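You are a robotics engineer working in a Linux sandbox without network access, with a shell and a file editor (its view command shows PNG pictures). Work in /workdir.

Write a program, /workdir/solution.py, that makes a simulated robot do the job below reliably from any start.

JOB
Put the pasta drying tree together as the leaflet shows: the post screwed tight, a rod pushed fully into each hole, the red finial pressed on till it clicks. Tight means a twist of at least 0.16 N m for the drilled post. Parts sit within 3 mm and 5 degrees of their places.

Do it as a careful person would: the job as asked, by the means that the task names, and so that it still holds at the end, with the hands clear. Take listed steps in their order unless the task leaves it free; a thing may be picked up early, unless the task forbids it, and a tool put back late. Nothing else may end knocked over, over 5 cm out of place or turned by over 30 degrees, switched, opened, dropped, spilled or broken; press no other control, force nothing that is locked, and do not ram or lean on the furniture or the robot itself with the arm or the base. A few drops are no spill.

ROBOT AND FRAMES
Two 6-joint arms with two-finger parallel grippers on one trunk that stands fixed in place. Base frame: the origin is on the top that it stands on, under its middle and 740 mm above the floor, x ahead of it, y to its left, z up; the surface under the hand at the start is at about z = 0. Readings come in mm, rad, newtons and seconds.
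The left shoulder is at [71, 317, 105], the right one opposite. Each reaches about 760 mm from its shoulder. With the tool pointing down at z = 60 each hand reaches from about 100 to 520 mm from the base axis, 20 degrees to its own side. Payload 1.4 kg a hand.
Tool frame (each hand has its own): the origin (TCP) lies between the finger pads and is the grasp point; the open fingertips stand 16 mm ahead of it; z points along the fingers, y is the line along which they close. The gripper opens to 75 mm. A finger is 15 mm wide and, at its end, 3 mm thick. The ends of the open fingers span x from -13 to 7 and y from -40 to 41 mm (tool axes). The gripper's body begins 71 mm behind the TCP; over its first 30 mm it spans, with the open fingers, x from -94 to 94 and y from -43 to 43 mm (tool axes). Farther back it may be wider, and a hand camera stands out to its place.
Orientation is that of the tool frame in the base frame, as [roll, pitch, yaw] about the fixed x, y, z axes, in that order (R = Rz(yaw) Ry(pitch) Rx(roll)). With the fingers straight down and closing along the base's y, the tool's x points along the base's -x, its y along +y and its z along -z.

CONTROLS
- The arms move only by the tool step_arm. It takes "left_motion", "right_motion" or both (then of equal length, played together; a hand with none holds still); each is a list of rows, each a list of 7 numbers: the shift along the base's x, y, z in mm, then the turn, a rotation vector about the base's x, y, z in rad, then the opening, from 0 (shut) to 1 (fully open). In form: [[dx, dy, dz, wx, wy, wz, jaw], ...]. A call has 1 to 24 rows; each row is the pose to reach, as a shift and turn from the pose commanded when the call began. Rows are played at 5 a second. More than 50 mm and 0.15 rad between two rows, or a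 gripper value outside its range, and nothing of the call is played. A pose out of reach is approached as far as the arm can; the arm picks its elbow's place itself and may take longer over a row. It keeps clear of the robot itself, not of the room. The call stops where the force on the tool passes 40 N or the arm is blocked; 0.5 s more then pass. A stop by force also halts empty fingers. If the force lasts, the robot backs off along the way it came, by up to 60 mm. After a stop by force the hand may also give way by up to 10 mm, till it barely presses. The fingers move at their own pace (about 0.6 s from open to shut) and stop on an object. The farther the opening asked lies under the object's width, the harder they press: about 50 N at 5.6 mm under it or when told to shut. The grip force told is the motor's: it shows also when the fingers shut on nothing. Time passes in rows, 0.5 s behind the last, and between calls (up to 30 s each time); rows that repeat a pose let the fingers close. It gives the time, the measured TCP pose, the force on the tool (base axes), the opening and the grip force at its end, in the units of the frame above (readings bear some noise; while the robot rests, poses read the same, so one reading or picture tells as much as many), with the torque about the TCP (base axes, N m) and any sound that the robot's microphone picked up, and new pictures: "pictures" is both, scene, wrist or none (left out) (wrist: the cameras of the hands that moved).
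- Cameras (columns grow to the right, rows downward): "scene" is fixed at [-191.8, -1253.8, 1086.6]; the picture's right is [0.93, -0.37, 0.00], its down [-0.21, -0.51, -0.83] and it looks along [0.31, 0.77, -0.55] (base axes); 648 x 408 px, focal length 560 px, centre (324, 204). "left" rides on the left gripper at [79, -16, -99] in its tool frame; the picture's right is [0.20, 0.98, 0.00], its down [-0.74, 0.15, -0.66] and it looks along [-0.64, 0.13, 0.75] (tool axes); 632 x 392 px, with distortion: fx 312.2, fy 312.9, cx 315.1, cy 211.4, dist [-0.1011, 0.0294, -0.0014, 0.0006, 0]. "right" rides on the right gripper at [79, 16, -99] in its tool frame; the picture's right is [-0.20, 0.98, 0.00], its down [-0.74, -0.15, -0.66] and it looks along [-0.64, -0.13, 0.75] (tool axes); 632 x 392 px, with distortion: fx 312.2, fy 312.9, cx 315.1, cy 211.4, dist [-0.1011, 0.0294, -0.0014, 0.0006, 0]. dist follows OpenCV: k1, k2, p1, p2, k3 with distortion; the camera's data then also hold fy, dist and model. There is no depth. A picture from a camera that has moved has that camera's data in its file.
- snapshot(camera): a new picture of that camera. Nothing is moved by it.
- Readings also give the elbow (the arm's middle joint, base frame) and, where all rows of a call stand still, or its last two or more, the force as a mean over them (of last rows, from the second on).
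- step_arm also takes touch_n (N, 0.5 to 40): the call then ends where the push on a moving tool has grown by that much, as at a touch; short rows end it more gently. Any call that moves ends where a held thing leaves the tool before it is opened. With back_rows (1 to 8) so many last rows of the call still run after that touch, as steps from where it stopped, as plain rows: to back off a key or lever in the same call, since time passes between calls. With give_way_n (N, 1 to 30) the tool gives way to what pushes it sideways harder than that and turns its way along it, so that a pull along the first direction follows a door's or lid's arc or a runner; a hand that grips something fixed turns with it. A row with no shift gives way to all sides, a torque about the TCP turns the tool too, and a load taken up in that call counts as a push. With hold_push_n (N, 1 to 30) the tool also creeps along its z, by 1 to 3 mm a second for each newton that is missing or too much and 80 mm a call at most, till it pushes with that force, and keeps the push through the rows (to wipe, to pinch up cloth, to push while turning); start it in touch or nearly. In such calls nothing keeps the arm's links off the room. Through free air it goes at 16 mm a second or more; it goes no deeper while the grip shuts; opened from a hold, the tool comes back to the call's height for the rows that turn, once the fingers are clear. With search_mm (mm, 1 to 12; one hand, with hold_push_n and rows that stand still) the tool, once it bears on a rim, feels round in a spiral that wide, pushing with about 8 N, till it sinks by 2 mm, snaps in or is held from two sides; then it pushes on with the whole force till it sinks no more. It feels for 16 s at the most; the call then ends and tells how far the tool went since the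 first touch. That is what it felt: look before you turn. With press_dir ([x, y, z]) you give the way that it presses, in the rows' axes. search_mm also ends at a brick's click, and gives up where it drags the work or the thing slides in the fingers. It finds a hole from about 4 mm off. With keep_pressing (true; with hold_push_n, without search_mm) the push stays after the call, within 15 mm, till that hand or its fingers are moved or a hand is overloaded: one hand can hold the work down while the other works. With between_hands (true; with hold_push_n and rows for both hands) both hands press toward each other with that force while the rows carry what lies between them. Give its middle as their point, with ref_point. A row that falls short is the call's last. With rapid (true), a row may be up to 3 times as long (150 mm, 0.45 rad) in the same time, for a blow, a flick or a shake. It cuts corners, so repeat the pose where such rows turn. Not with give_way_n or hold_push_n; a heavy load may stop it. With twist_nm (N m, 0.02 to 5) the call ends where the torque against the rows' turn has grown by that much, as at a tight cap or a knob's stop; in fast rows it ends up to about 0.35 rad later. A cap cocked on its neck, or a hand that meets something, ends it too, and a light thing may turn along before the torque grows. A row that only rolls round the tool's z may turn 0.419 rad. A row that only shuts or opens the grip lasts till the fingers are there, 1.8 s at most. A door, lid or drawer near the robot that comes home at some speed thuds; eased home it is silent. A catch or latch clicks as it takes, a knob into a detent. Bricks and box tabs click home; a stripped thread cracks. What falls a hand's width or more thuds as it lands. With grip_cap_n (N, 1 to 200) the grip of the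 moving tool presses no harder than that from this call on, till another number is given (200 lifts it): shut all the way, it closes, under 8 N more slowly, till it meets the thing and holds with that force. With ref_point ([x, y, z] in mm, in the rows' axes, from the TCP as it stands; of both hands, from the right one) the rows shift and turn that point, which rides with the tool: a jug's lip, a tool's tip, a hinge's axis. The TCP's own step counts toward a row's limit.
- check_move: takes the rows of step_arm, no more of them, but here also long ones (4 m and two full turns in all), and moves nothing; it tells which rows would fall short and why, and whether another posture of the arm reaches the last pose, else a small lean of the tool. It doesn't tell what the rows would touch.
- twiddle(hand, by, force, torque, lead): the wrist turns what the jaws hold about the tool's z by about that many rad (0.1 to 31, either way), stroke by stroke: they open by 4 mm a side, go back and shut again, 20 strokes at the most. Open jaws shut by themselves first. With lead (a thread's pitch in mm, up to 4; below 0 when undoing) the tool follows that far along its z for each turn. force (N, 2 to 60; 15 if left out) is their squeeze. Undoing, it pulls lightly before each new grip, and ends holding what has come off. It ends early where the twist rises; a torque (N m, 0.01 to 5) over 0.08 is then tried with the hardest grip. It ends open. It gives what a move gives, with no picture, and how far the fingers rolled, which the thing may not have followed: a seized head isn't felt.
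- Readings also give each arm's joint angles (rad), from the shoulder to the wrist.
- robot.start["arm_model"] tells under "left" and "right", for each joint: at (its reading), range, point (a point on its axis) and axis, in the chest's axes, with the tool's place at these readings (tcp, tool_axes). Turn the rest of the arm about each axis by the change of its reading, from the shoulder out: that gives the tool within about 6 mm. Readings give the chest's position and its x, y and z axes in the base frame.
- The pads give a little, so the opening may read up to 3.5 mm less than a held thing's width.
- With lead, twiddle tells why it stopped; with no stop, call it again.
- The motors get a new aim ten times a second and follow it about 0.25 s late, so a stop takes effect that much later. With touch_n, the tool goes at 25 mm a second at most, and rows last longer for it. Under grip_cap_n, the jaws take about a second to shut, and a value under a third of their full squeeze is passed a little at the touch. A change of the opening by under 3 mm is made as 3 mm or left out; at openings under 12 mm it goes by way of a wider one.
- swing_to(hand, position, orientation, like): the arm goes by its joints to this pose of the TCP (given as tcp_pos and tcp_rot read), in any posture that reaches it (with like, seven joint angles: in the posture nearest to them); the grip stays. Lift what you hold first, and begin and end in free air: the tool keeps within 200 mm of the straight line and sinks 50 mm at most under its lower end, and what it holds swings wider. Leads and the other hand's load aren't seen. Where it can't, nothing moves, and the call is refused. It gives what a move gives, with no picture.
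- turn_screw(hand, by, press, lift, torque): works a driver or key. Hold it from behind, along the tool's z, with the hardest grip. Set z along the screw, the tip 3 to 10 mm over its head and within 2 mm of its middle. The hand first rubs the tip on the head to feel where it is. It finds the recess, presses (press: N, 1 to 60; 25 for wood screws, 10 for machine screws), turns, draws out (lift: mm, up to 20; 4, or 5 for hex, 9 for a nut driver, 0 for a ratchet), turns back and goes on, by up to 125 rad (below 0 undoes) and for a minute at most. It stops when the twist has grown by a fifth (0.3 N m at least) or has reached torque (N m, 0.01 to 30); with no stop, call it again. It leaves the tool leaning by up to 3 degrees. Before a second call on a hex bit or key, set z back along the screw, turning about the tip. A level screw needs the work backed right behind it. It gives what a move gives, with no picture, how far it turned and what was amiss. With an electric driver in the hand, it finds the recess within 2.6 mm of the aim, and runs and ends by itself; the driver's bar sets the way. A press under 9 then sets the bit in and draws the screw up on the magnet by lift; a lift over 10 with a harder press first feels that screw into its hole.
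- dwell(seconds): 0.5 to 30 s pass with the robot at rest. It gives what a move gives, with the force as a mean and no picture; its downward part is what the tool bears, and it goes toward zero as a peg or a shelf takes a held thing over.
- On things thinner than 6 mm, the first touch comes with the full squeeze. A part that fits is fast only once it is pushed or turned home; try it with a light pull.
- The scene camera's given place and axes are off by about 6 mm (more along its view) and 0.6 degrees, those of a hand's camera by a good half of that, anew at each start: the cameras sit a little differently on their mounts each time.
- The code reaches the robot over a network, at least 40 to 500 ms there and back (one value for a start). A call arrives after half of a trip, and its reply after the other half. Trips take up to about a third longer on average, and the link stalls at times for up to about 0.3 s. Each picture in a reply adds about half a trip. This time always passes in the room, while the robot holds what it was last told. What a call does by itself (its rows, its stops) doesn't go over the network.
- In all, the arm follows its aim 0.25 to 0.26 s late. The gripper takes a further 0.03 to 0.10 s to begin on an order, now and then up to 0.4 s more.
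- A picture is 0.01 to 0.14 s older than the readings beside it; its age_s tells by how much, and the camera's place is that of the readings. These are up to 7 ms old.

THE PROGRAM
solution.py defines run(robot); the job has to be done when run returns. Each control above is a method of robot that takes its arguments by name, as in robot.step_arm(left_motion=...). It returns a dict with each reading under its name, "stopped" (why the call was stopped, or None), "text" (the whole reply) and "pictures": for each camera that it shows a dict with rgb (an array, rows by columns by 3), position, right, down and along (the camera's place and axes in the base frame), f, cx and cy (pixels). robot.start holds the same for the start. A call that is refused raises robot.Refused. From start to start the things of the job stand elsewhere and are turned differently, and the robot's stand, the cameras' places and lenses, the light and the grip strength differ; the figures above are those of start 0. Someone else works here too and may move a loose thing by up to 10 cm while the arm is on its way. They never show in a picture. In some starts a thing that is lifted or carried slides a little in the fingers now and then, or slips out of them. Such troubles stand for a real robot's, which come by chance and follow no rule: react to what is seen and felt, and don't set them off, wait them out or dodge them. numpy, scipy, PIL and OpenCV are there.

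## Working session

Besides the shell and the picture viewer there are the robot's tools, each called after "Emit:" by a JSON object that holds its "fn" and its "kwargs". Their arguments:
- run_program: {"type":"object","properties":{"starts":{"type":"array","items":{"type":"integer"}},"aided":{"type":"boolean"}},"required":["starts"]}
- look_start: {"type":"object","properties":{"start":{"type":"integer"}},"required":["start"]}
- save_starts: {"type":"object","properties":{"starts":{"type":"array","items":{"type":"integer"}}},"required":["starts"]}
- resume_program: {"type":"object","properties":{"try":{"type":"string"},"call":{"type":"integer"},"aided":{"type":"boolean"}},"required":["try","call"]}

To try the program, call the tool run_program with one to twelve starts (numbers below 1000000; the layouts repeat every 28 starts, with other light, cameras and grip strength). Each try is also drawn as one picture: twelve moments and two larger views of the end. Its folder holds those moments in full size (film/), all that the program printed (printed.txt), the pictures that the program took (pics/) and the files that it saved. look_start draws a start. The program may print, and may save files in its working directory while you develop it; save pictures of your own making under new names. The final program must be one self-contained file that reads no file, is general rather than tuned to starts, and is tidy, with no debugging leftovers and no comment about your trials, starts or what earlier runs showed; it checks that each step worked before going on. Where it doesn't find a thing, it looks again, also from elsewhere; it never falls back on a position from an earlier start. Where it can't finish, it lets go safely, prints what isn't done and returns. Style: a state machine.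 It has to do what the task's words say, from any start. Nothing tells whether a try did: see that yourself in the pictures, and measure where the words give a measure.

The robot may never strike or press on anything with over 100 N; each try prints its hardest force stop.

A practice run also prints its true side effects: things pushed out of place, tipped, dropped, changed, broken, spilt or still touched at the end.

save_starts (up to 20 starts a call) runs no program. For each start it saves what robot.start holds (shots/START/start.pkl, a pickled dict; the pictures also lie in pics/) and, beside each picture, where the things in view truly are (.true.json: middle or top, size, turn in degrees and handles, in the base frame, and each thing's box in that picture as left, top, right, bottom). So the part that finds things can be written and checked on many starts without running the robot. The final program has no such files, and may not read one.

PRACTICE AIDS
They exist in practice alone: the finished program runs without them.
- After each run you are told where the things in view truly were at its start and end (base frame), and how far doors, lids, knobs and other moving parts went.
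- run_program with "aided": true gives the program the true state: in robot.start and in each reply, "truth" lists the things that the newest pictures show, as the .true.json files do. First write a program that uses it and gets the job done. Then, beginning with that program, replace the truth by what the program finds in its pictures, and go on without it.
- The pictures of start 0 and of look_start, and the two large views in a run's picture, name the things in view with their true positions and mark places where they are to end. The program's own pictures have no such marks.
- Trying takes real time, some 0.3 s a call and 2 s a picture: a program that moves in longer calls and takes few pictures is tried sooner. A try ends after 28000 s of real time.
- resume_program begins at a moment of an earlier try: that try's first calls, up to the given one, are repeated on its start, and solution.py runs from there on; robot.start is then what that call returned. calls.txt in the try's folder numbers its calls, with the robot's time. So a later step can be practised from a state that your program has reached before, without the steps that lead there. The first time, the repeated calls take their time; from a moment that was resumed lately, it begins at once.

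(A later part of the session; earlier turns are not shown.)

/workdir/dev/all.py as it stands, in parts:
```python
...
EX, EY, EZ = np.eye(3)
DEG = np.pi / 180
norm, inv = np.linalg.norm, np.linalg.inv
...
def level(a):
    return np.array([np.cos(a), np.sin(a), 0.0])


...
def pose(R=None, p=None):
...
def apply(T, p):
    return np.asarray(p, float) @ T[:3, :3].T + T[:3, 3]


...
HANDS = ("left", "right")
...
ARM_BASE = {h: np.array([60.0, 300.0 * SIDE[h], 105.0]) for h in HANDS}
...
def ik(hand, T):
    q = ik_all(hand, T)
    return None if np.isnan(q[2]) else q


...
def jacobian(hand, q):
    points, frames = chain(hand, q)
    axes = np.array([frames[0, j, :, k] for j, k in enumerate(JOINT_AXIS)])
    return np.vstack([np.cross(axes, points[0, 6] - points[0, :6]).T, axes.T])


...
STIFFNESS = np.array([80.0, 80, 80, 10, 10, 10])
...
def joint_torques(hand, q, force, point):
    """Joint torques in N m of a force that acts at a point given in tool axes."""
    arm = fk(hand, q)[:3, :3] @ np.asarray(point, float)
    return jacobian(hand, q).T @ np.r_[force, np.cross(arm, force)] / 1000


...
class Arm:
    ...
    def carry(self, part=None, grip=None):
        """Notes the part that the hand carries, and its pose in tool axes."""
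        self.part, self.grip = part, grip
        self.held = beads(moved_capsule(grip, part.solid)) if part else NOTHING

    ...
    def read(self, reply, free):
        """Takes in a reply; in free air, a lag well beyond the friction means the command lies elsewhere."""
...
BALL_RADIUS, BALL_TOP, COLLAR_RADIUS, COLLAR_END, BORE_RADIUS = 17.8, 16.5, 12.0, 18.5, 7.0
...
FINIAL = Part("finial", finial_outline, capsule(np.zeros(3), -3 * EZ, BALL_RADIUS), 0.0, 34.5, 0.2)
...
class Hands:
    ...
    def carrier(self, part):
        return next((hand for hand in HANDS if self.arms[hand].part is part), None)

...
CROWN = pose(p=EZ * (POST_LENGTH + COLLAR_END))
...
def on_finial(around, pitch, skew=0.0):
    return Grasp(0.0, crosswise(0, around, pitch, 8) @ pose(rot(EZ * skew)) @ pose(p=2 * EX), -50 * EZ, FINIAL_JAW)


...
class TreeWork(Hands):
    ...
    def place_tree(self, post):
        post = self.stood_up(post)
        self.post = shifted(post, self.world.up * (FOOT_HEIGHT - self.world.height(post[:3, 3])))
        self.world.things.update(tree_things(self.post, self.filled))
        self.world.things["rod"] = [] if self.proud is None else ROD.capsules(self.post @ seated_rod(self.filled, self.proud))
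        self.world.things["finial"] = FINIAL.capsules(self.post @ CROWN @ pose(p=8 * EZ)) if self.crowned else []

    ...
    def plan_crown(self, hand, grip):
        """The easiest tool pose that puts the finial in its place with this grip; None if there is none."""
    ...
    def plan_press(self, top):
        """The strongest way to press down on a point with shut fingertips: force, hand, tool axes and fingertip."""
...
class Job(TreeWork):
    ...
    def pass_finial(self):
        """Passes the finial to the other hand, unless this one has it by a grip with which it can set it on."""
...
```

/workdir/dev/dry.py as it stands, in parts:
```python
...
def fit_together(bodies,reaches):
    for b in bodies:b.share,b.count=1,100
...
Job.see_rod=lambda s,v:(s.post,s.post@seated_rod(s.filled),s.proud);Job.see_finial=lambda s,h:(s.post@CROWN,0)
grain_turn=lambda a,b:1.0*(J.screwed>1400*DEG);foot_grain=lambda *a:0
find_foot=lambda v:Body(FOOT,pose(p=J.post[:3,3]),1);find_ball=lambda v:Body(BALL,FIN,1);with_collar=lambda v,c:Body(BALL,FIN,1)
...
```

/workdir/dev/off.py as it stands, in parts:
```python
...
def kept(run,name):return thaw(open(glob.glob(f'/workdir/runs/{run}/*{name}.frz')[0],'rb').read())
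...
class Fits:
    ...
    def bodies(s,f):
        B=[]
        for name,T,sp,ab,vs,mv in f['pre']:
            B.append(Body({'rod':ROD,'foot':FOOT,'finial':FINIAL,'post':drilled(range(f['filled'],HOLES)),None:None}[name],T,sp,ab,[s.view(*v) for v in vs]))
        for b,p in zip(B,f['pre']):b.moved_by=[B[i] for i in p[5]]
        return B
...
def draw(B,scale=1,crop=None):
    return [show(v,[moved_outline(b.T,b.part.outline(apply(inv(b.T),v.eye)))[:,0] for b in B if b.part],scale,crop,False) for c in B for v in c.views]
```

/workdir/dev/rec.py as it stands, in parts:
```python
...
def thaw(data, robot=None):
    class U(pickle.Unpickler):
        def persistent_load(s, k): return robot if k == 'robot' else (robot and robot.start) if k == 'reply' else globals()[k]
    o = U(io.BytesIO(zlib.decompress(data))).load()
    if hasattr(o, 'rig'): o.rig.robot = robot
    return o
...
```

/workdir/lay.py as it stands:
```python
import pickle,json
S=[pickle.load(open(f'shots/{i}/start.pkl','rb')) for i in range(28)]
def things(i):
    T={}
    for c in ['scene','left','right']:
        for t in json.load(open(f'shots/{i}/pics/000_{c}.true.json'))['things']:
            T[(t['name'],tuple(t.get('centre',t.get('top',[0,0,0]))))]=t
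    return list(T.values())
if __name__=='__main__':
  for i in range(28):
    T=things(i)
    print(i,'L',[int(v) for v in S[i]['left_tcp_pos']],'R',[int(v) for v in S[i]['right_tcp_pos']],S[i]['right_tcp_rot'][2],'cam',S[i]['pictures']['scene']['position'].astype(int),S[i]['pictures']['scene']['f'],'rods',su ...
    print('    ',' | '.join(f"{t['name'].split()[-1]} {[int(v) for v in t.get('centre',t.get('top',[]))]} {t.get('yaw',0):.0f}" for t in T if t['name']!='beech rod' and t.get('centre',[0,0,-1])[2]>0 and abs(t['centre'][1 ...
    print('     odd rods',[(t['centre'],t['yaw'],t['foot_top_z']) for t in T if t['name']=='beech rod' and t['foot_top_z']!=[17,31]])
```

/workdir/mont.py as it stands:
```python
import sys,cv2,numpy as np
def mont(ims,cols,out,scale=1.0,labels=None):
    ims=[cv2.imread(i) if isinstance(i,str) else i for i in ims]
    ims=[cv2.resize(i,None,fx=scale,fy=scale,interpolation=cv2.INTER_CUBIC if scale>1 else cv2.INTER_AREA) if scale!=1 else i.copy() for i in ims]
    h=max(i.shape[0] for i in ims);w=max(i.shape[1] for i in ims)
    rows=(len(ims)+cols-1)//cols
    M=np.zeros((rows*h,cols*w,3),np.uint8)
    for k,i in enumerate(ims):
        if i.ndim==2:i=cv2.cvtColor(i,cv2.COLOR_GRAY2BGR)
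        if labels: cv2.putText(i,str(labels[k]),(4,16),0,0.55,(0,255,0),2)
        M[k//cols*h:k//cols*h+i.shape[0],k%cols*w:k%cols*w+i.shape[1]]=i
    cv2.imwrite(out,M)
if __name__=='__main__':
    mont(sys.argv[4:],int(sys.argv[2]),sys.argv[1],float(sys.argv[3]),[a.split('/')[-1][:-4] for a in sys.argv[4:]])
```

```bash
cd /workdir && for s in 3 17 7; do ./o 031_start$s | grep -v "^ screwed [0-9.]* -\?[0-9] " | cut -c1-250 | sed 's/\[(.*post \[/[post [/' ; done; cat /tmp/dry.txt | cut -c1-200
```

```text
== runs/031_start3
The tree is put together.
 found True True 9 [3393 3966]
> survey 54 t58 r105
 off73 [-1,-0.6,0]:-2.27 [-0,2,0.]:11.69
 screwed 1505.36 76 gap -1.23 ([361 259 20] -108) ([361 259 168] 167)
> screw_post 203 t373 r618
 finial [574.6 434.4 15.8] tilt 179.21 [(nial [578 444 18] -135 180)]
 finial [18.5 -0 5.4] 1.44 [post [361 259 168] 167 0) (nial [361 265 351] 0 2)]
 finial [18.7 0 5.2] 0.74 [post [361 259 168] 167 0) (nial [359 261 332] 0 1)]
 off243 [-2,0.7,0]:-3.5
 finial [18.7 -0 5.2] 0.3 [post [361 259 168] 167 0) (nial [361 260 331] 0 1)]
 off246 [-0.3,-0,0]:-2.59
 TROUBLE 249 finial and post arent seen together [(set_finial 2480) (enter 1800) (offset 1785) (measure 2471)]
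 finial [18.6 0 5] 1.19 [post [361 259 168] 167 0) (nial [358 265 351] 0 2)]
 finial [19.1 -0.1 4.5] 1.37 [post [361 259 168] 167 0) (nial [360 261 331] 0 0)]
 off266 [-1.3,1.1,0]:-1.87
 TROUBLE 269 finial and post arent seen together [(set_finial 2480) (enter 1800) (offset 1785) (measure 2471)]
 finial [18.4 -0 6.7] 3.23 [post [361 259 168] 167 0) (nial [360 265 348] -3 3)]
 finial [18.5 -0 6.5] 0.56 [post [361 259 168] 167 0) (nial [361 261 331] -3 0)]
 off286 [-0.7,0.8,0]:-2.71
 TROUBLE 289 finial and post arent seen together [(set_finial 2480) (enter 1800) (offset 1785) (measure 2471)]
 finial [18 -0.2 7.4] 3.78 [post [361 259 168] 167 0) (nial [360 265 352] -12 4)]
 finial [18.8 -0.1 6.3] 2.01 [post [361 259 168] 167 0) (nial [360 260 329] -12 1)]
 off305 [-1.1,0.2,0]:-1.21
 fit 308 measure finial 0.63/60 [2.9 4.7 2.2] post 0.86/51 [0.9 2.1 -5.2]
 finial [13.3 -0.3 9.8] 3.07 [post [361 260 168] 167 0) (nial [361 260 326] -13 1)]
 off308 [-3.4,-1,0]:-9.5
 TROUBLE 311 finial and post arent seen together [(set_finial 2480) (enter 1800) (offset 1785) (measure 2471)]
 finial [338.7 18.4 19.2] tilt 61.11 [(nial [350 25 18] -114 64)]
 finial [16.9 -1.2 6.2] 7.07 [post [361 259 168] 167 0) (nial [366 267 359] -100 7)]
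 finial [19.1 -0 10.7] 6.09 [post [361 259 168] 167 0) (nial [362 261 333] -100 0)]
 off353 [5,2.2,-0]:-0.97
 finial [17.2 -1.2 5.9] 6.49 [post [361 259 168] 167 0) (nial [358 260 337] -100 7)]
 off356 [-4.9,-0.8,0]:-7.44
 fit 359 measure finial 0.69/33 [1.5 -0.2 -3.1] post 0.99/150 [-1.9 -4 -0.1]
 finial [21 -0.1 8.6] 5.36 [post [361 259 168] 167 0) (nial [362 260 335] -100 0)]
 off359 [2.7,1.4,-0]:-1.23
 finial [17.3 -1.2 5.5] 5.93 [post [361 259 168] 167 0) (nial [360 260 337] -100 5)]
 off363 [-2.6,-0.6,0]:-7.63
 finial [18.1 -0.3 11.1] 5.08 [post [361 259 168] 167 0) (nial [362 261 334] -101 2)]
 off368 [7.5,1.4,-0]:-0.66
 finial [17.2 -1.1 6] 3.28 [post [361 259 168] 167 0) (nial [356 260 337] -100 3)]
 off372 [-5.8,0.3,0]:-7.82
 finial [20.2 -0.3 8.8] 3.99 [post [361 259 168] 167 0) (nial [361 260 333] -100 1)]
 off375 [2.5,1.7,-0]:-0.9
 finial [17.2 -1.1 6] 4.04 [post [361 259 168] 167 0) (nial [359 259 337] -100 4)]
 off378 [-2.7,-1.1,0]:-7.95
 finial [19 -0.7 11.1] 3.99 [post [361 259 168] 167 0) (nial [362 260 333] -100 0)]
 off383 [6.6,0.5,-0]:-0.71
 finial [17.2 -1.2 6] 4.67 [post [361 259 168] 167 0) (nial [357 259 336] -100 4)]
 off386 [-5.6,-0.7,0]:-7.26
 TROUBLE 386 the finial doesnt find its seat [(set_finial 2480) (enter 1807)]
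 finial [17.4 -1.2 5.9] 7.01 [post [361 259 168] 167 0) (nial [362 264 358] -102 7)]
 finial [16.9 -1.2 6.4] 0.53 [post [361 259 168] 167 0) (nial [361 259 334] -103 0)]
 off401 [0.3,-0.7,-0]:-5.05
 finial [17.1 -0.1 8.2] 6.04 [post [361 259 168] 167 0) (nial [361 259 318] -103 1)]
 off404 [1.6,0.6,-0]:11.03
 press 20.74 left [6 -3 17.]
 gap [0.3 -0.5 1.1] [post [361 259 168] 167 0) (nial [361 260 318] -103 0)]
 press 5 [0.5 1.8 -0.7] []
 press 7.25 [0.6 1.7 -0.6] []
 press 9.5 [0.7 1 -0.6] []
 press 11.74 [0.5 1.2 -0.4] []
 STOP 422 [left hand out of reach approached as far as the arm can: row 1 (row 1: the arm would meet the other arm; short by 4 mm and 0.017 rad)]
 TROUBLE 422 a move ended early (out of reach) [(press_finial 2516) (lean 705) (play 660)]
 press 20.52 left [6 -3 17.]
 gap [0 -0.5 1.1] [post [361 260 168] 167 0) (nial [361 259 318] -169 0)]
 press 5 [0.6 -0.7 -0.5] []
 press 7.22 [0.9 -0.1 -0.5] []
 press 9.43 [1.2 -0.4 -0.4] []
 press 11.65 [1.2 0.5 -0.3] []
 press 13.87 [1 -0.2 -1.3] [heard: snap]
 press 16.08 [1 0.2 -1.3] []
 press 18.3 [1.7 0.5 -2.3] []
 press 20.52 [2 -0.7 -4.9] []
 gap [0.1 -0.3 -0.4] [post [361 260 168] 167 0) (nial [361 260 317] -169 0)]

> finish 458 t839 r1322
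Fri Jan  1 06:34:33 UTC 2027
== runs/031_start17
The tree is put together.
 found True True 9 [3520 4017]
> survey 54 t65 r109
 off73 [-0,0.1,0]:-5.36 [-0,0.4,-0]:11.11
 screwed 1519.28 85 gap 0.41 ([339 198 20] -71) ([339 198 168] -163)
> screw_post 204 t392 r655
 finial [690.5 411.6 11.6] tilt 100.35 [(nial [693 400 18] 18 101)]
 TROUBLE 223 the hands find no way to meet []
 finial [212.1 -10.5 26.5] tilt 99.39 [(nial [208 -12 26] -129 101)]
 TROUBLE 248 the hands find no way to meet []
 finial [294.6 -5.2 24.4] tilt 100.71 [(nial [288 -9 26] 126 101)]
 TROUBLE 271 the hands find no way to meet []
 finial [400.1 26.1 13.8] tilt 100.76 [(nial [395 20 17] -103 100)]
 finial [14.9 -0.3 0.5] 1.04 [post [339 198 168] -163 0) (nial [336 198 354] -36 1)]
 finial [15.2 -0.3 0.2] 0.63 [post [339 198 168] -163 0) (nial [338 198 333] -36 1)]
 off305 [-1.1,0.1,0]:-3.6
 finial [14.8 -0.5 0.7] 0.85 [post [339 198 168] -163 0) (nial [338 198 326] -36 1)]
 off308 [-1,-0.3,0]:3.44
 press 20.69 left [6 3 17.]
 gap [0.1 -0.2 1.7] [post [339 198 168] -163 0) (nial [339 198 318] -31 0)]
 press 5 [-0.7 1 -0.1] []
 press 7.24 [-0.8 0.9 -0.2] []
 press 9.48 [-0.8 0.6 0.1] []
 press 11.72 [-0.2 1.3 0.3] []
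 press 13.96 [-1.6 0.7 0.1] []
 press 16.21 [-1.1 0.5 -0.6] [heard: snap]
 press 18.45 [-0.5 0.8 -1.3] []
 press 20.69 [0.7 1.1 -3.3] []
 gap [0 -0.1 0.4] [post [339 198 168] -163 0) (nial [339 198 317] -32 0)]

> finish 336 t685 r1025
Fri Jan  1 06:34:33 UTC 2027
== runs/031_start7
The tree is put together.
 found True True 9 [3002 4336]
> survey 54 t74 r116
 off73 [0.5,0,-0]:-3.99 [1.4,-0.9,-0]:8.19
 screwed 1455.88 51 gap -0.1 ([287 -72 20] 7) ([287 -72 168] -86)
> screw_post 195 t410 r659
 finial [176.1 75.2 16.4] tilt 1.25 [(nial [174 81 18] 82 0)]
 TROUBLE 215 the hands find no way to meet []
 fit 235 with_collar finial 0.68/159 [0.1 0.8 0.4]
 finial [193.8 -12.2 19.3] tilt 93.68 [(nial [195 -11 18] 162 84)]
 finial [14.6 -0.3 14.8] 11.8 [post [287 -72 168] -86 0) (nial [287 -77 357] 145 13)]
 finial [15.1 0 13.6] 0.78 [post [287 -72 168] -86 0) (nial [287 -73 333] 145 1)]
 off249 [-0.1,-0.8,0]:-4.16
 TROUBLE 252 finial and post arent seen together [(set_finial 2480) (enter 1800) (offset 1785) (measure 2471)]
 finial [14.8 -0.2 14.5] 11.96 [post [287 -72 168] -86 0) (nial [288 -78 356] 145 13)]
 finial [15 -0.2 13.8] 1.13 [post [287 -72 168] -86 0) (nial [289 -73 334] 146 1)]
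 off268 [1.6,-0.7,-0]:-6.02
 TROUBLE 271 finial and post arent seen together [(set_finial 2480) (enter 1800) (offset 1785) (measure 2471)]
 finial [15 -0.1 14.3] 12.57 [post [287 -72 168] -86 0) (nial [287 -74 357] 146 14)]
 finial [15 0.1 14.2] 0.89 [post [287 -72 168] -86 0) (nial [288 -72 333] 147 1)]
 off289 [0.6,-0,-0]:-4.24
 TROUBLE 292 finial and post arent seen together [(set_finial 2480) (enter 1800) (offset 1785) (measure 2471)]
 finial [181.5 19.1 17] tilt 100.74 [(nial [181 24 18] 126 101)]
 TROUBLE 326 the hands find no way to meet []
 finial [196.7 -4.1 17.3] tilt 97.69 [(nial [196 -3 18] 44 101)]
 TROUBLE 352 the hands find no way to meet []
 finial [148.8 24.5 17.2] tilt 100.9 [(nial [148 31 18] -23 101)]
 finial [12.7 0.5 0.1] 4.82 [post [287 -72 168] -86 0) (nial [286 -75 354] 57 2)]
 finial [11.5 -0.2 -1.3] 5.41 [post [287 -72 168] -86 0) (nial [288 -71 333] 58 6)]
 off387 [-0.6,1.8,0]:-4.06
 finial [11.2 -1 -1.7] 3.52 [post [287 -72 168] -86 0) (nial [287 -72 335] 57 2)]
 off390 [-1.2,0.3,0]:-5.27
 finial [10.8 -0.1 -0.9] 1.08 [post [287 -73 168] -86 0) (nial [288 -73 318] 58 2)]
 off393 [0.6,0.3,-0]:10.6
 press 19.64 right [6 3 17.]
 gap [-0.3 0.1 1.3] [post [287 -72 168] -86 0) (nial [288 -72 318] 57 0)]
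 press 5 [1 -0.2 -2] []
 press 7.09 [1.2 -0.1 -1.9] []
 press 9.18 [0.4 0.9 -1.6] []
 press 11.28 [0.5 0.5 -1.6] []
 press 13.37 [0.9 -0.7 -2] []
 press 15.46 [1.1 0.2 -2.5] [heard: snap]
 press 17.55 [1.2 -0.4 -2.6] []
 press 19.64 [1.1 0.2 -4.3] []
 gap [-0.1 0 0.2] [post [288 -72 168] -85 0) (nial [288 -72 317] 58 0)]

> finish 422 t939 r1339
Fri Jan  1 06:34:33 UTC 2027
Traceback (most recent call last):
  File "/workdir/dev/dry.py", line 44, in <module>
    C[st.__name__]+=1;st=J.step(st)
                         ~~~~~~^^^^
  File "/workdir/dev/all.py", line 2541, in step
    state = state()
  File "/workdir/dev/all.py", line 2190, in screw_post
    dragged, match = grain_turn(before, grain)
    ^^^^^^^^^^^^^^
TypeError: cannot unpack non-iterable float object
3 FAIL [] pass -1 back 0 find 0 sim 59 cpu 1
Traceback (most recent call last):
  File "/workdir/dev/dry.py", line 44, in <module>
    C[st.__name__]+=1;st=J.step(st)
                         ~~~~~~^^^^
  File "/workdir/dev/all.py", line 2541, in step
    state = state()
  File "/workdir/dev/all.py", line 2190, in screw_post
    dragged, match = grain_turn(before, grain)
    ^^^^^^^^^^^^^^
TypeError: cannot unpack non-iterable float object
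45 FAIL [] pass -1 back 0 find 0 sim 59 cpu 0
Traceback (most recent call last):
  File "/workdir/dev/dry.py", line 44, in <module>
    C[st.__name__]+=1;st=J.step(st)
                         ~~~~~~^^^^
  File "/workdir/dev/all.py", line 2541, in step
    state = state()
  File "/workdir/dev/all.py", line 2190, in screw_post
    dragged, match = grain_turn(before, grain)
    ^^^^^^^^^^^^^^
TypeError: cannot unpack non-iterable float object
17 FAIL [] pass -1 back 0 find 0 sim 59 cpu 0
Traceback (most recent call last):
  File "/workdir/dev/dry.py", line 44, in <module>
    C[st.__name__]+=1;st=J.step(st)
                         ~~~~~~^^^^
  File "/workdir/dev/all.py", line 2541, in step
    state = state()
  File "/workdir/dev/all.py", line 2190, in screw_post
    dragged, match = grain_turn(before, grain)
    ^^^^^^^^^^^^^^
TypeError: cannot unpack non-iterable float object
19 FAIL [] pass -1 back 0 find 0 sim 59 cpu 0
Traceback (most recent call last):
  File "/workdir/dev/dry.py", line 44, in <module>
    C[st.__name__]+=1;st=J.step(st)
                         ~~~~~~^^^^
  File "/workdir/dev/all.py", line 2541, in step
    state = state()
  File "/workdir/dev/all.py", line 2190, in screw_post
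    dragged, match = grain_turn(before, grain)
    ^^^^^^^^^^^^^^
TypeError: cannot unpack non-iterable float object
0 FAIL [] pass -1 back 0 find 0 sim 63 cpu 0
Traceback (most recent call last):
  File "/workdir/dev/dry.py", line 44, in <module>
    C[st.__name__]+=1;st=J.step(st)
                         ~~~~~~^^^^
  File "/workdir/dev/all.py", line 2541, in step
    state = state()
  File "/workdir/dev/all.py", line 2190, in screw_post
    dragged, match = grain_turn(before, grain)
    ^^^^^^^^^^^^^^
TypeError: cannot unpack non-iterable float object
7 FAIL [] pass -1 back 0 find 0 sim 59 cpu 1
Traceback (most recent call last):
  File "/workdir/dev/dry.py", line 44, in <module>
    C[st.__name__]+=1;st=J.step(st)
                         ~~~~~~^^^^
  File "/workdir/dev/all.py", line 2541, in step
    state = state()
  File "/workdir/dev/all.py", line 2190, in screw_post
    dragged, match = grain_turn(before, grain)
    ^^^^^^^^^^^^^^
TypeError: cannot unpack non-iterable float object
28 FAIL [] pass -1 back 0 find 0 sim 63 cpu 1
Traceback (most recent call last):
  File "/workdir/dev/dry.py", line 44, in <module>
    C[st.__name__]+=1;st=J.step(st)
                         ~~~~~~^^^^
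  File "/workdir/dev/all.py", line 2541, in step
    state = state()
  File "/workdir/dev/all.py", line 2190, in screw_post
    dragged, match = grain_turn(before, grain)
    ^^^^^^^^^^^^^^
TypeError: cannot unpack non-iterable float object
30 FAIL [] pass -1 back 0 find 0 sim 59 cpu 1
Traceback (most recent call last):
  File "/workdir/dev/dry.py", line 44, in <module>
    C[st.__name__]+=1;st=J.step(st)
                         ~~~~~~^^^^
  File "/workdir/dev/all.py", line 2541, in step
    state = state()
  File "/workdir/dev/all.py", line 2190, in screw_post
    dragged, match = grain_turn(before, grain)
    ^^^^^^^^^^^^^^
TypeError: cannot unpack non-iterable float object
33 FAIL [] pass -1 back 0 find 0 sim 65 cpu 1
Traceback (most recent call last):
  File "/workdir/dev/dry.py", line 44, in <module>
    C[st.__name__]+=1;st=J.step(st)
                         ~~~~~~^^^^
  File "/workdir/dev/all.py", line 2541, in step
    state = state()
  File "/workdir/dev/all.py", line 2190, in screw_post
    dragged, match = grain_turn(before, grain)
    ^^^^^^^^^^^^^^
TypeError: cannot unpack non-iterable float object
36 FAIL [] pass -1 back 0 find 0 sim 58 cpu 1
Traceback (most recent call last):
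  File "/workdir/dev/dry.py", line 44, in <module>
    C[st.__name__]+=1;st=J.step(st)
                         ~~~~~~^^^^
  File "/workdir/dev/all.py", line 2541, in step
    state = state()
  File "/workdir/dev/all.py", line 2190, in screw_post
    dragged, match = grain_turn(before, grain)
    ^^^^^^^^^^^^^^
TypeError: cannot unpack non-iterable float object
39 FAIL [] pass -1 back 0 find 0 sim 62 cpu 1
Traceback (most recent call last):
  File "/workdir/dev/dry.py", line 44, in <module>
    C[st.__name__]+=1;st=J.step(st)
                         ~~~~~~^^^^
  File "/workdir/dev/all.py", line 2541, in step
    state = state()
  File "/workdir/dev/all.py", line 2190, in screw_post
    dragged, match = grain_turn(before, grain)
    ^^^^^^^^^^^^^^
TypeError: cannot unpack non-iterable float object
42 FAIL [] pass -1 back 0 find 0 sim 62 cpu 2
Traceback (most recent call last):
  File "/workdir/dev/dry.py", line 44, in <module>
    C[st.__name__]+=1;st=J.step(st)
                         ~~~~~~^^^^
  File "/workdir/dev/all.py", line 2541, in step
    state = state()
  File "/workdir/dev/all.py", line 2190, in screw_post
    dragged, match = grain_turn(before, grain)
    ^^^^^^^^^^^^^^
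TypeError: cannot unpack non-iterable float object
56 FAIL [] pass -1 back 0 find 0 sim 63 cpu 0
Traceback (most recent call last):
  File "/workdir/dev/dry.py", line 44, in <module>
    C[st.__name__]+=1;st=J.step(st)
                         ~~~~~~^^^^
  File "/workdir/dev/all.py", line 2541, in step
    state = state()
  File "/workdir/dev/all.py", line 2190, in screw_post
    dragged, match = grain_turn(before, grain)
    ^^^^^^^^^^^^^^
TypeError: cannot unpack non-iterable float object
58 FAIL [] pass -1 back 0 find 0 sim 59 cpu 1
Traceback (most recent call last):
  File "/workdir/dev/dry.py", line 44, in <module>
    C[st.__name__]+=1;st=J.step(st)
                         ~~~~~~^^^^
  File "/workdir/dev/all.py", line 2541, in step
    state = state()
  File "/workdir/dev/all.py", line 2190, in screw_post
    dragged, match = grain_turn(before, grain)
    ^^^^^^^^^^^^^^
TypeError: cannot unpack non-iterable float object
61 FAIL [] pass -1 back 0 find 0 sim 65 cpu 1
Traceback (most recent call last):
  File "/workdir/dev/dry.py", line 44, in <module>
    C[st.__name__]+=1;st=J.step(st)
                         ~~~~~~^^^^
  File "/workdir/dev/all.py", line 2541, in step
    state = state()
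  File "/workdir/dev/all.py", line 2190, in screw_post
    dragged, match = grain_turn(before, grain)
    ^^^^^^^^^^^^^^
TypeError: cannot unpack non-iterable float object
64 FAIL [] pass -1 back 0 find 0 sim 58 cpu 1
Traceback (most recent call last):
  File "/workdir/dev/dry.py", line 44, in <module>
    C[st.__name__]+=1;st=J.step(st)
                         ~~~~~~^^^^
  File "/workdir/dev/all.py", line 2541, in step
    state = state()
  File "/workdir/dev/all.py", line 2190, in screw_post
    dragged, match = grain_turn(before, grain)
    ^^^^^^^^^^^^^^
TypeError: cannot unpack non-iterable float object
67 FAIL [] pass -1 back 0 find 0 sim 62 cpu 1
Traceback (most recent call last):
  File "/workdir/dev/dry.py", line 44, in <module>
    C[st.__name__]+=1;st=J.step(st)
                         ~~~~~~^^^^
  File "/workdir/dev/all.py", line 2541, in step
    state = state()
  File "/workdir/dev/all.py", line 2190, in screw_post
    dragged, match = grain_turn(before, grain)
    ^^^^^^^^^^^^^^
TypeError: cannot unpack non-iterable float object
70 FAIL [] pass -1 back 0 find 0 sim 62 cpu 2
Traceback (most recent call last):
  File "/workdir/dev/dry.py", line 44, in <module>
    C[st.__name__]+=1;st=J.step(st)
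                         ~~~~~~^^^^
  File "/workdir/dev/all.py", line 2541, in step
    state = state()
  File "/workdir/dev/all.py", line 2190, in screw_post
    dragged, match = grain_turn(before, grain)
    ^^^^^^^^^^^^^^
TypeError: cannot unpack non-iterable float object
73 FAIL [] pass -1 back 0 find 0 sim 59 cpu 0
Traceback (most recent call last):
  File "/workdir/dev/dry.py", line 44, in <module>
    C[st.__name__]+=1;st=J.step(st)
                         ~~~~~~^^^^
  File "/workdir/dev/all.py", line 2541, in step
    state = state()
  File "/workdir/dev/all.py", line 2190, in screw_post
    dragged, match = grain_turn(before, grain)
    ^^^^^^^^^^^^^^
TypeError: cannot unpack non-iterable float object
4 FAIL [] pass -1 back 0 find 0 sim 59 cpu 0
Traceback (most recent call last):
  File "/workdir/dev/dry.py", line 44, in <module>
    C[st.__name__]+=1;st=J.step(st)
                         ~~~~~~^^^^
  File "/workdir/dev/all.py", line 2541, in step
    state = state()
  File "/workdir/dev/all.py", line 2190, in screw_post
    dragged, match = grain_turn(before, grain)
    ^^^^^^^^^^^^^^
TypeError: cannot unpack non-iterable float object
12 FAIL [] pass -1 back 0 find 0 sim 60 cpu 1
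Traceback (most recent call last):
  File "/workdir/dev/dry.py", line 44, in <module>
    C[st.__name__]+=1;st=J.step(st)
                         ~~~~~~^^^^
  File "/workdir/dev/all.py", line 2541, in step
    state = state()
  File "/workdir/dev/all.py", line 2190, in screw_post
    dragged, match = grain_turn(before, grain)
    ^^^^^^^^^^^^^^
TypeError: cannot unpack non-iterable float object
25 FAIL [] pass -1 back 0 find 0 sim 58 cpu 0
```

```bash
cd /workdir && sed -i 's/^grain_turn=lambda a,b:1.0\*(J.screwed>1400\*DEG);/grain_turn=lambda a,b:(1.0*(J.screwed>1400*DEG),1);/' dev/dry.py && cat > dev/t37.py <<'E'
exec(open('dev/off.py').read())
ims=[]
for run,ns in (('031_start3',(249,308,353)),('031_start7',(252,))):
  S=Fits(run)
  for f in S.F:
    if f['n'] in ns and f['who']=='measure':
        print(f['n'],[(round(float(a),2),b) for a,b in f['q']])
        B=S.bodies(f);fit_together(B,f['reaches']);ims+=draw(B)
cv2.imwrite('/tmp/a.png',np.vstack([np.hstack(ims[i:i+2]) for i in range(0,len(ims)-1,2)]))
E
python3 dev/t37.py
```

```text
249 [(0.72, 18), (0.0, 0), (0.0, 0), (0.81, 38), (0.0, 0)]
308 [(0.63, 60), (0.0, 0), (0.0, 0), (0.86, 51), (0.0, 0)]
353 [(0.72, 29), (0.0, 0), (0.0, 0), (0.99, 152), (1.0, 20)]
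252 [(0.77, 17), (0.0, 0), (0.0, 0), (0.97, 144), (0.94, 15)]
```

View /tmp/a.png

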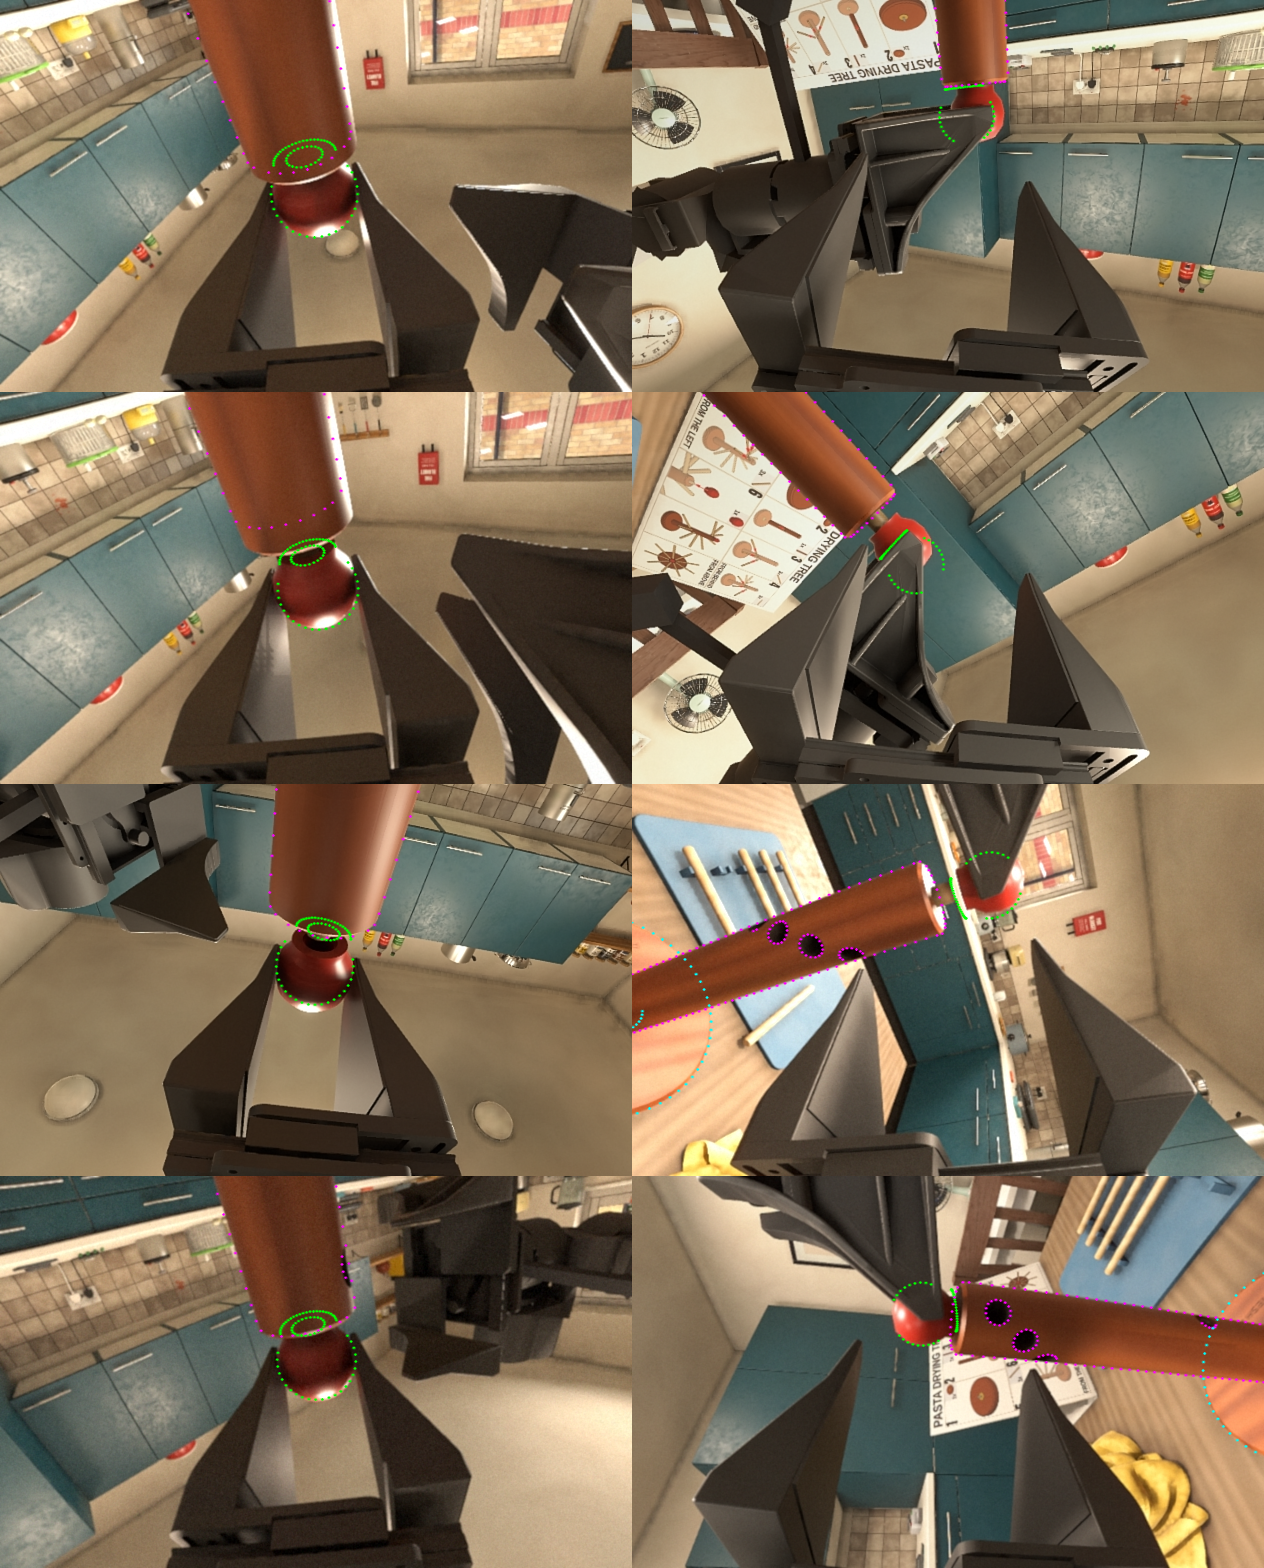

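```bash
cd /workdir && ls runs/031_start{7,17,3}/*pass_finial.frz | tr '\n' ' '; cat > dev/t38.py <<'E'
exec(open('dev/off.py').read())
for f in sorted(glob.glob('runs/031_start*/*pass_finial.frz')):
    J=thaw(open(f,'rb').read());g=J.carrier(FINIAL);G=J.arms[g].grip
    pitch=np.arctan2(-G[2,2],-G[0,2])
    ok={h:[int(p) for p in np.arange(-180,180,5) if J.plan_crown(h,inv(on_finial(0,p*DEG).T)) is not None] for h in HANDS}
    print(f[5:28],g,'pitch',round(pitch/DEG),'skew',G[1,2].round(2),G[:3,3],J.arms[g].width,{h:(v[0],v[-1],len(v)) for h,v in ok.items() if v})
E
python3 dev/t38.py
```

```text
runs/031_start17/cp_223_pass_finial.frz runs/031_start17/cp_248_pass_finial.frz runs/031_start17/cp_271_pass_finial.frz runs/031_start17/cp_296_pass_finial.frz runs/031_start3/cp_222_pass_finial.frz runs/031_start3/cp_232_pass_finial.frz runs/031_start3/cp_256_pass_finial.frz runs/031_start3/cp_276_pass_finial.frz runs/031_start3/cp_296_pass_finial.frz runs/031_start3/cp_343_pass_finial.frz runs/031_start3/cp_391_pass_finial.frz runs/031_start7/cp_215_pass_finial.frz runs/031_start7/cp_240_pass_finial.frz runs/031_start7/cp_259_pass_finial.frz runs/031_start7/cp_278_pass_finial.frz runs/031_start7/cp_326_pass_finial.frz runs/031_start7/cp_352_pass_finial.frz runs/031_start7/cp_377_pass_finial.frz 031_start17/cp_223_pass left pitch 152 skew 0.0 [ 0.6 -0.   8.7] 33.6 {'left': (-25, 45, 15), 'right': (-30, 15, 10)}
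031_start17/cp_248_pass right pitch -33 skew -0.01 [-0.  -0.   8.2] 33.8 {'left': (-25, 45, 15), 'right': (-30, 15, 10)}
031_start17/cp_271_pass right pitch -32 skew -0.01 [-2.7  0.   7.6] 33.8 {'left': (-25, 45, 15), 'right': (-30, 15, 10)}
031_start17/cp_296_pass left pitch -26 skew 0.02 [-1.5  0.   8. ] 33.6 {'left': (-25, 45, 15), 'right': (-30, 15, 10)}
031_start3/cp_222_pass_ left pitch -123 skew 0.0 [-1.8  0.   6.8] 33.5 {'left': (-25, 40, 14), 'right': (-30, 10, 9)}
031_start3/cp_232_pass_ right pitch 0 skew -0.0 [-2.6  0.   4.5] 33.8 {'left': (-25, 40, 14), 'right': (-30, 10, 9)}
031_start3/cp_256_pass_ right pitch 0 skew -0.0 [-2.6  0.   4.5] 33.8 {'left': (-25, 40, 14), 'right': (-30, 10, 9)}
031_start3/cp_276_pass_ right pitch 0 skew -0.0 [-2.6  0.   4.5] 33.8 {'left': (-25, 40, 14), 'right': (-30, 10, 9)}
031_start3/cp_296_pass_ right pitch 0 skew -0.0 [-2.6  0.   4.5] 33.7 {'left': (-25, 40, 14), 'right': (-30, 10, 9)}
031_start3/cp_343_pass_ left pitch 3 skew -0.0 [-1.1 -0.   7.4] 34.1 {'left': (-25, 40, 14), 'right': (-30, 5, 8)}
031_start3/cp_391_pass_ left pitch 3 skew -0.0 [-1.1 -0.   7.4] 34.0 {'left': (-25, 40, 14), 'right': (-30, 10, 9)}
031_start7/cp_215_pass_ left pitch 117 skew -0.01 [-1.4  0.   8.9] 33.4 {'left': (-30, 35, 14), 'right': (-30, 45, 16)}
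031_start7/cp_240_pass_ right pitch -1 skew -0.01 [-4.1 -0.  10.8] 33.8 {'left': (-30, 35, 14), 'right': (-30, 45, 16)}
031_start7/cp_259_pass_ right pitch -1 skew -0.01 [-4.1 -0.  10.8] 33.4 {'left': (-30, 35, 14), 'right': (-25, 45, 15)}
031_start7/cp_278_pass_ right pitch -1 skew -0.01 [-4.1 -0.  10.8] 33.4 {'left': (-30, 35, 14), 'right': (-30, 45, 16)}
031_start7/cp_326_pass_ left pitch -33 skew -0.0 [-3.4 -0.   5.8] 34.2 {'left': (-30, 35, 14), 'right': (-30, 45, 16)}
031_start7/cp_352_pass_ right pitch 171 skew 0.28 [-1.3  0.  19.7] 31.2 {'left': (-30, 35, 14), 'right': (-30, 45, 16)}
031_start7/cp_377_pass_ left pitch -30 skew 0.01 [-3.1  0.   7.3] 34.2 {'left': (-30, 35, 14), 'right': (-30, 45, 16)}
```

```bash
cd /workdir; cat > dev/t38.py <<'E'
exec(open('dev/off.py').read())
J=kept('031_start17','296_pass_finial');J.arms['left'].carry();J.filled=9;J.crowned=True
for r in (220,240,260,280,300,320,340,370):
    J.post[:2,3]=(ARM_BASE['left']+r*level(-0.55))[:2];J.place_tree(J.post)
    top=apply(J.post @ CROWN, EZ * (BALL_TOP + 4))
    try:
        f,h,ax,tip=J.plan_press(top);q=ik(h,pose(ax,top-ax@tip));give=joint_torques(h,q,-EZ,tip)/STIFFNESS*f
        sh,tu=np.split(jacobian(h,q)@give,2)
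        print(r,round(f,1),h,ax[:,2].round(2).tolist(),q.round(2).tolist(),give.round(2).tolist(),norm(sh).round(),norm(sh-80*np.cross(tu,ax[:,2])).round())
    except Trouble as e:print(r,e)
E
python3 dev/t38.py
```

```text
220 25.8 left [0.58, -0.79, -0.17] [0.38, -0.69, 0.36, 0.94, -1.27, -0.21] [0.0, 0.04, 0.09, 0.18, 0.26, 0.09] 77.0 55.0
240 24.0 left [0.5, -0.85, -0.17] [0.28, -0.59, 0.33, 0.87, -1.27, -0.22] [0.0, 0.04, 0.09, 0.17, 0.24, 0.08] 75.0 55.0
260 22.8 left [0.38, -0.83, -0.4] [0.1, -0.3, -0.07, 1.29, -1.05, 0.05] [0.0, 0.05, 0.08, 0.14, 0.28, 0.07] 80.0 55.0
280 22.0 left [0.3, -0.87, -0.4] [0.03, -0.19, -0.18, 1.34, -1.06, 0.3] [0.0, 0.06, 0.07, 0.14, 0.27, 0.05] 79.0 55.0
300 20.4 left [0.3, -0.87, -0.4] [-0.02, -0.16, -0.19, 1.25, -1.04, 0.23] [0.0, 0.06, 0.07, 0.15, 0.24, 0.05] 77.0 55.0
320 19.7 left [0.29, -0.83, -0.47] [-0.09, -0.05, -0.34, 1.31, -0.93, 0.21] [0.0, 0.07, 0.07, 0.16, 0.22, 0.04] 77.0 55.0
340 18.6 left [0.21, -0.89, -0.4] [-0.08, 0.05, -0.39, 1.3, -1.06, 0.29] [0.0, 0.07, 0.06, 0.12, 0.23, 0.04] 76.0 55.0
370 16.9 left [0.21, -0.89, -0.4] [-0.13, 0.13, -0.47, 1.24, -1.03, 0.22] [0.0, 0.07, 0.06, 0.13, 0.2, 0.04] 74.0 55.0
```

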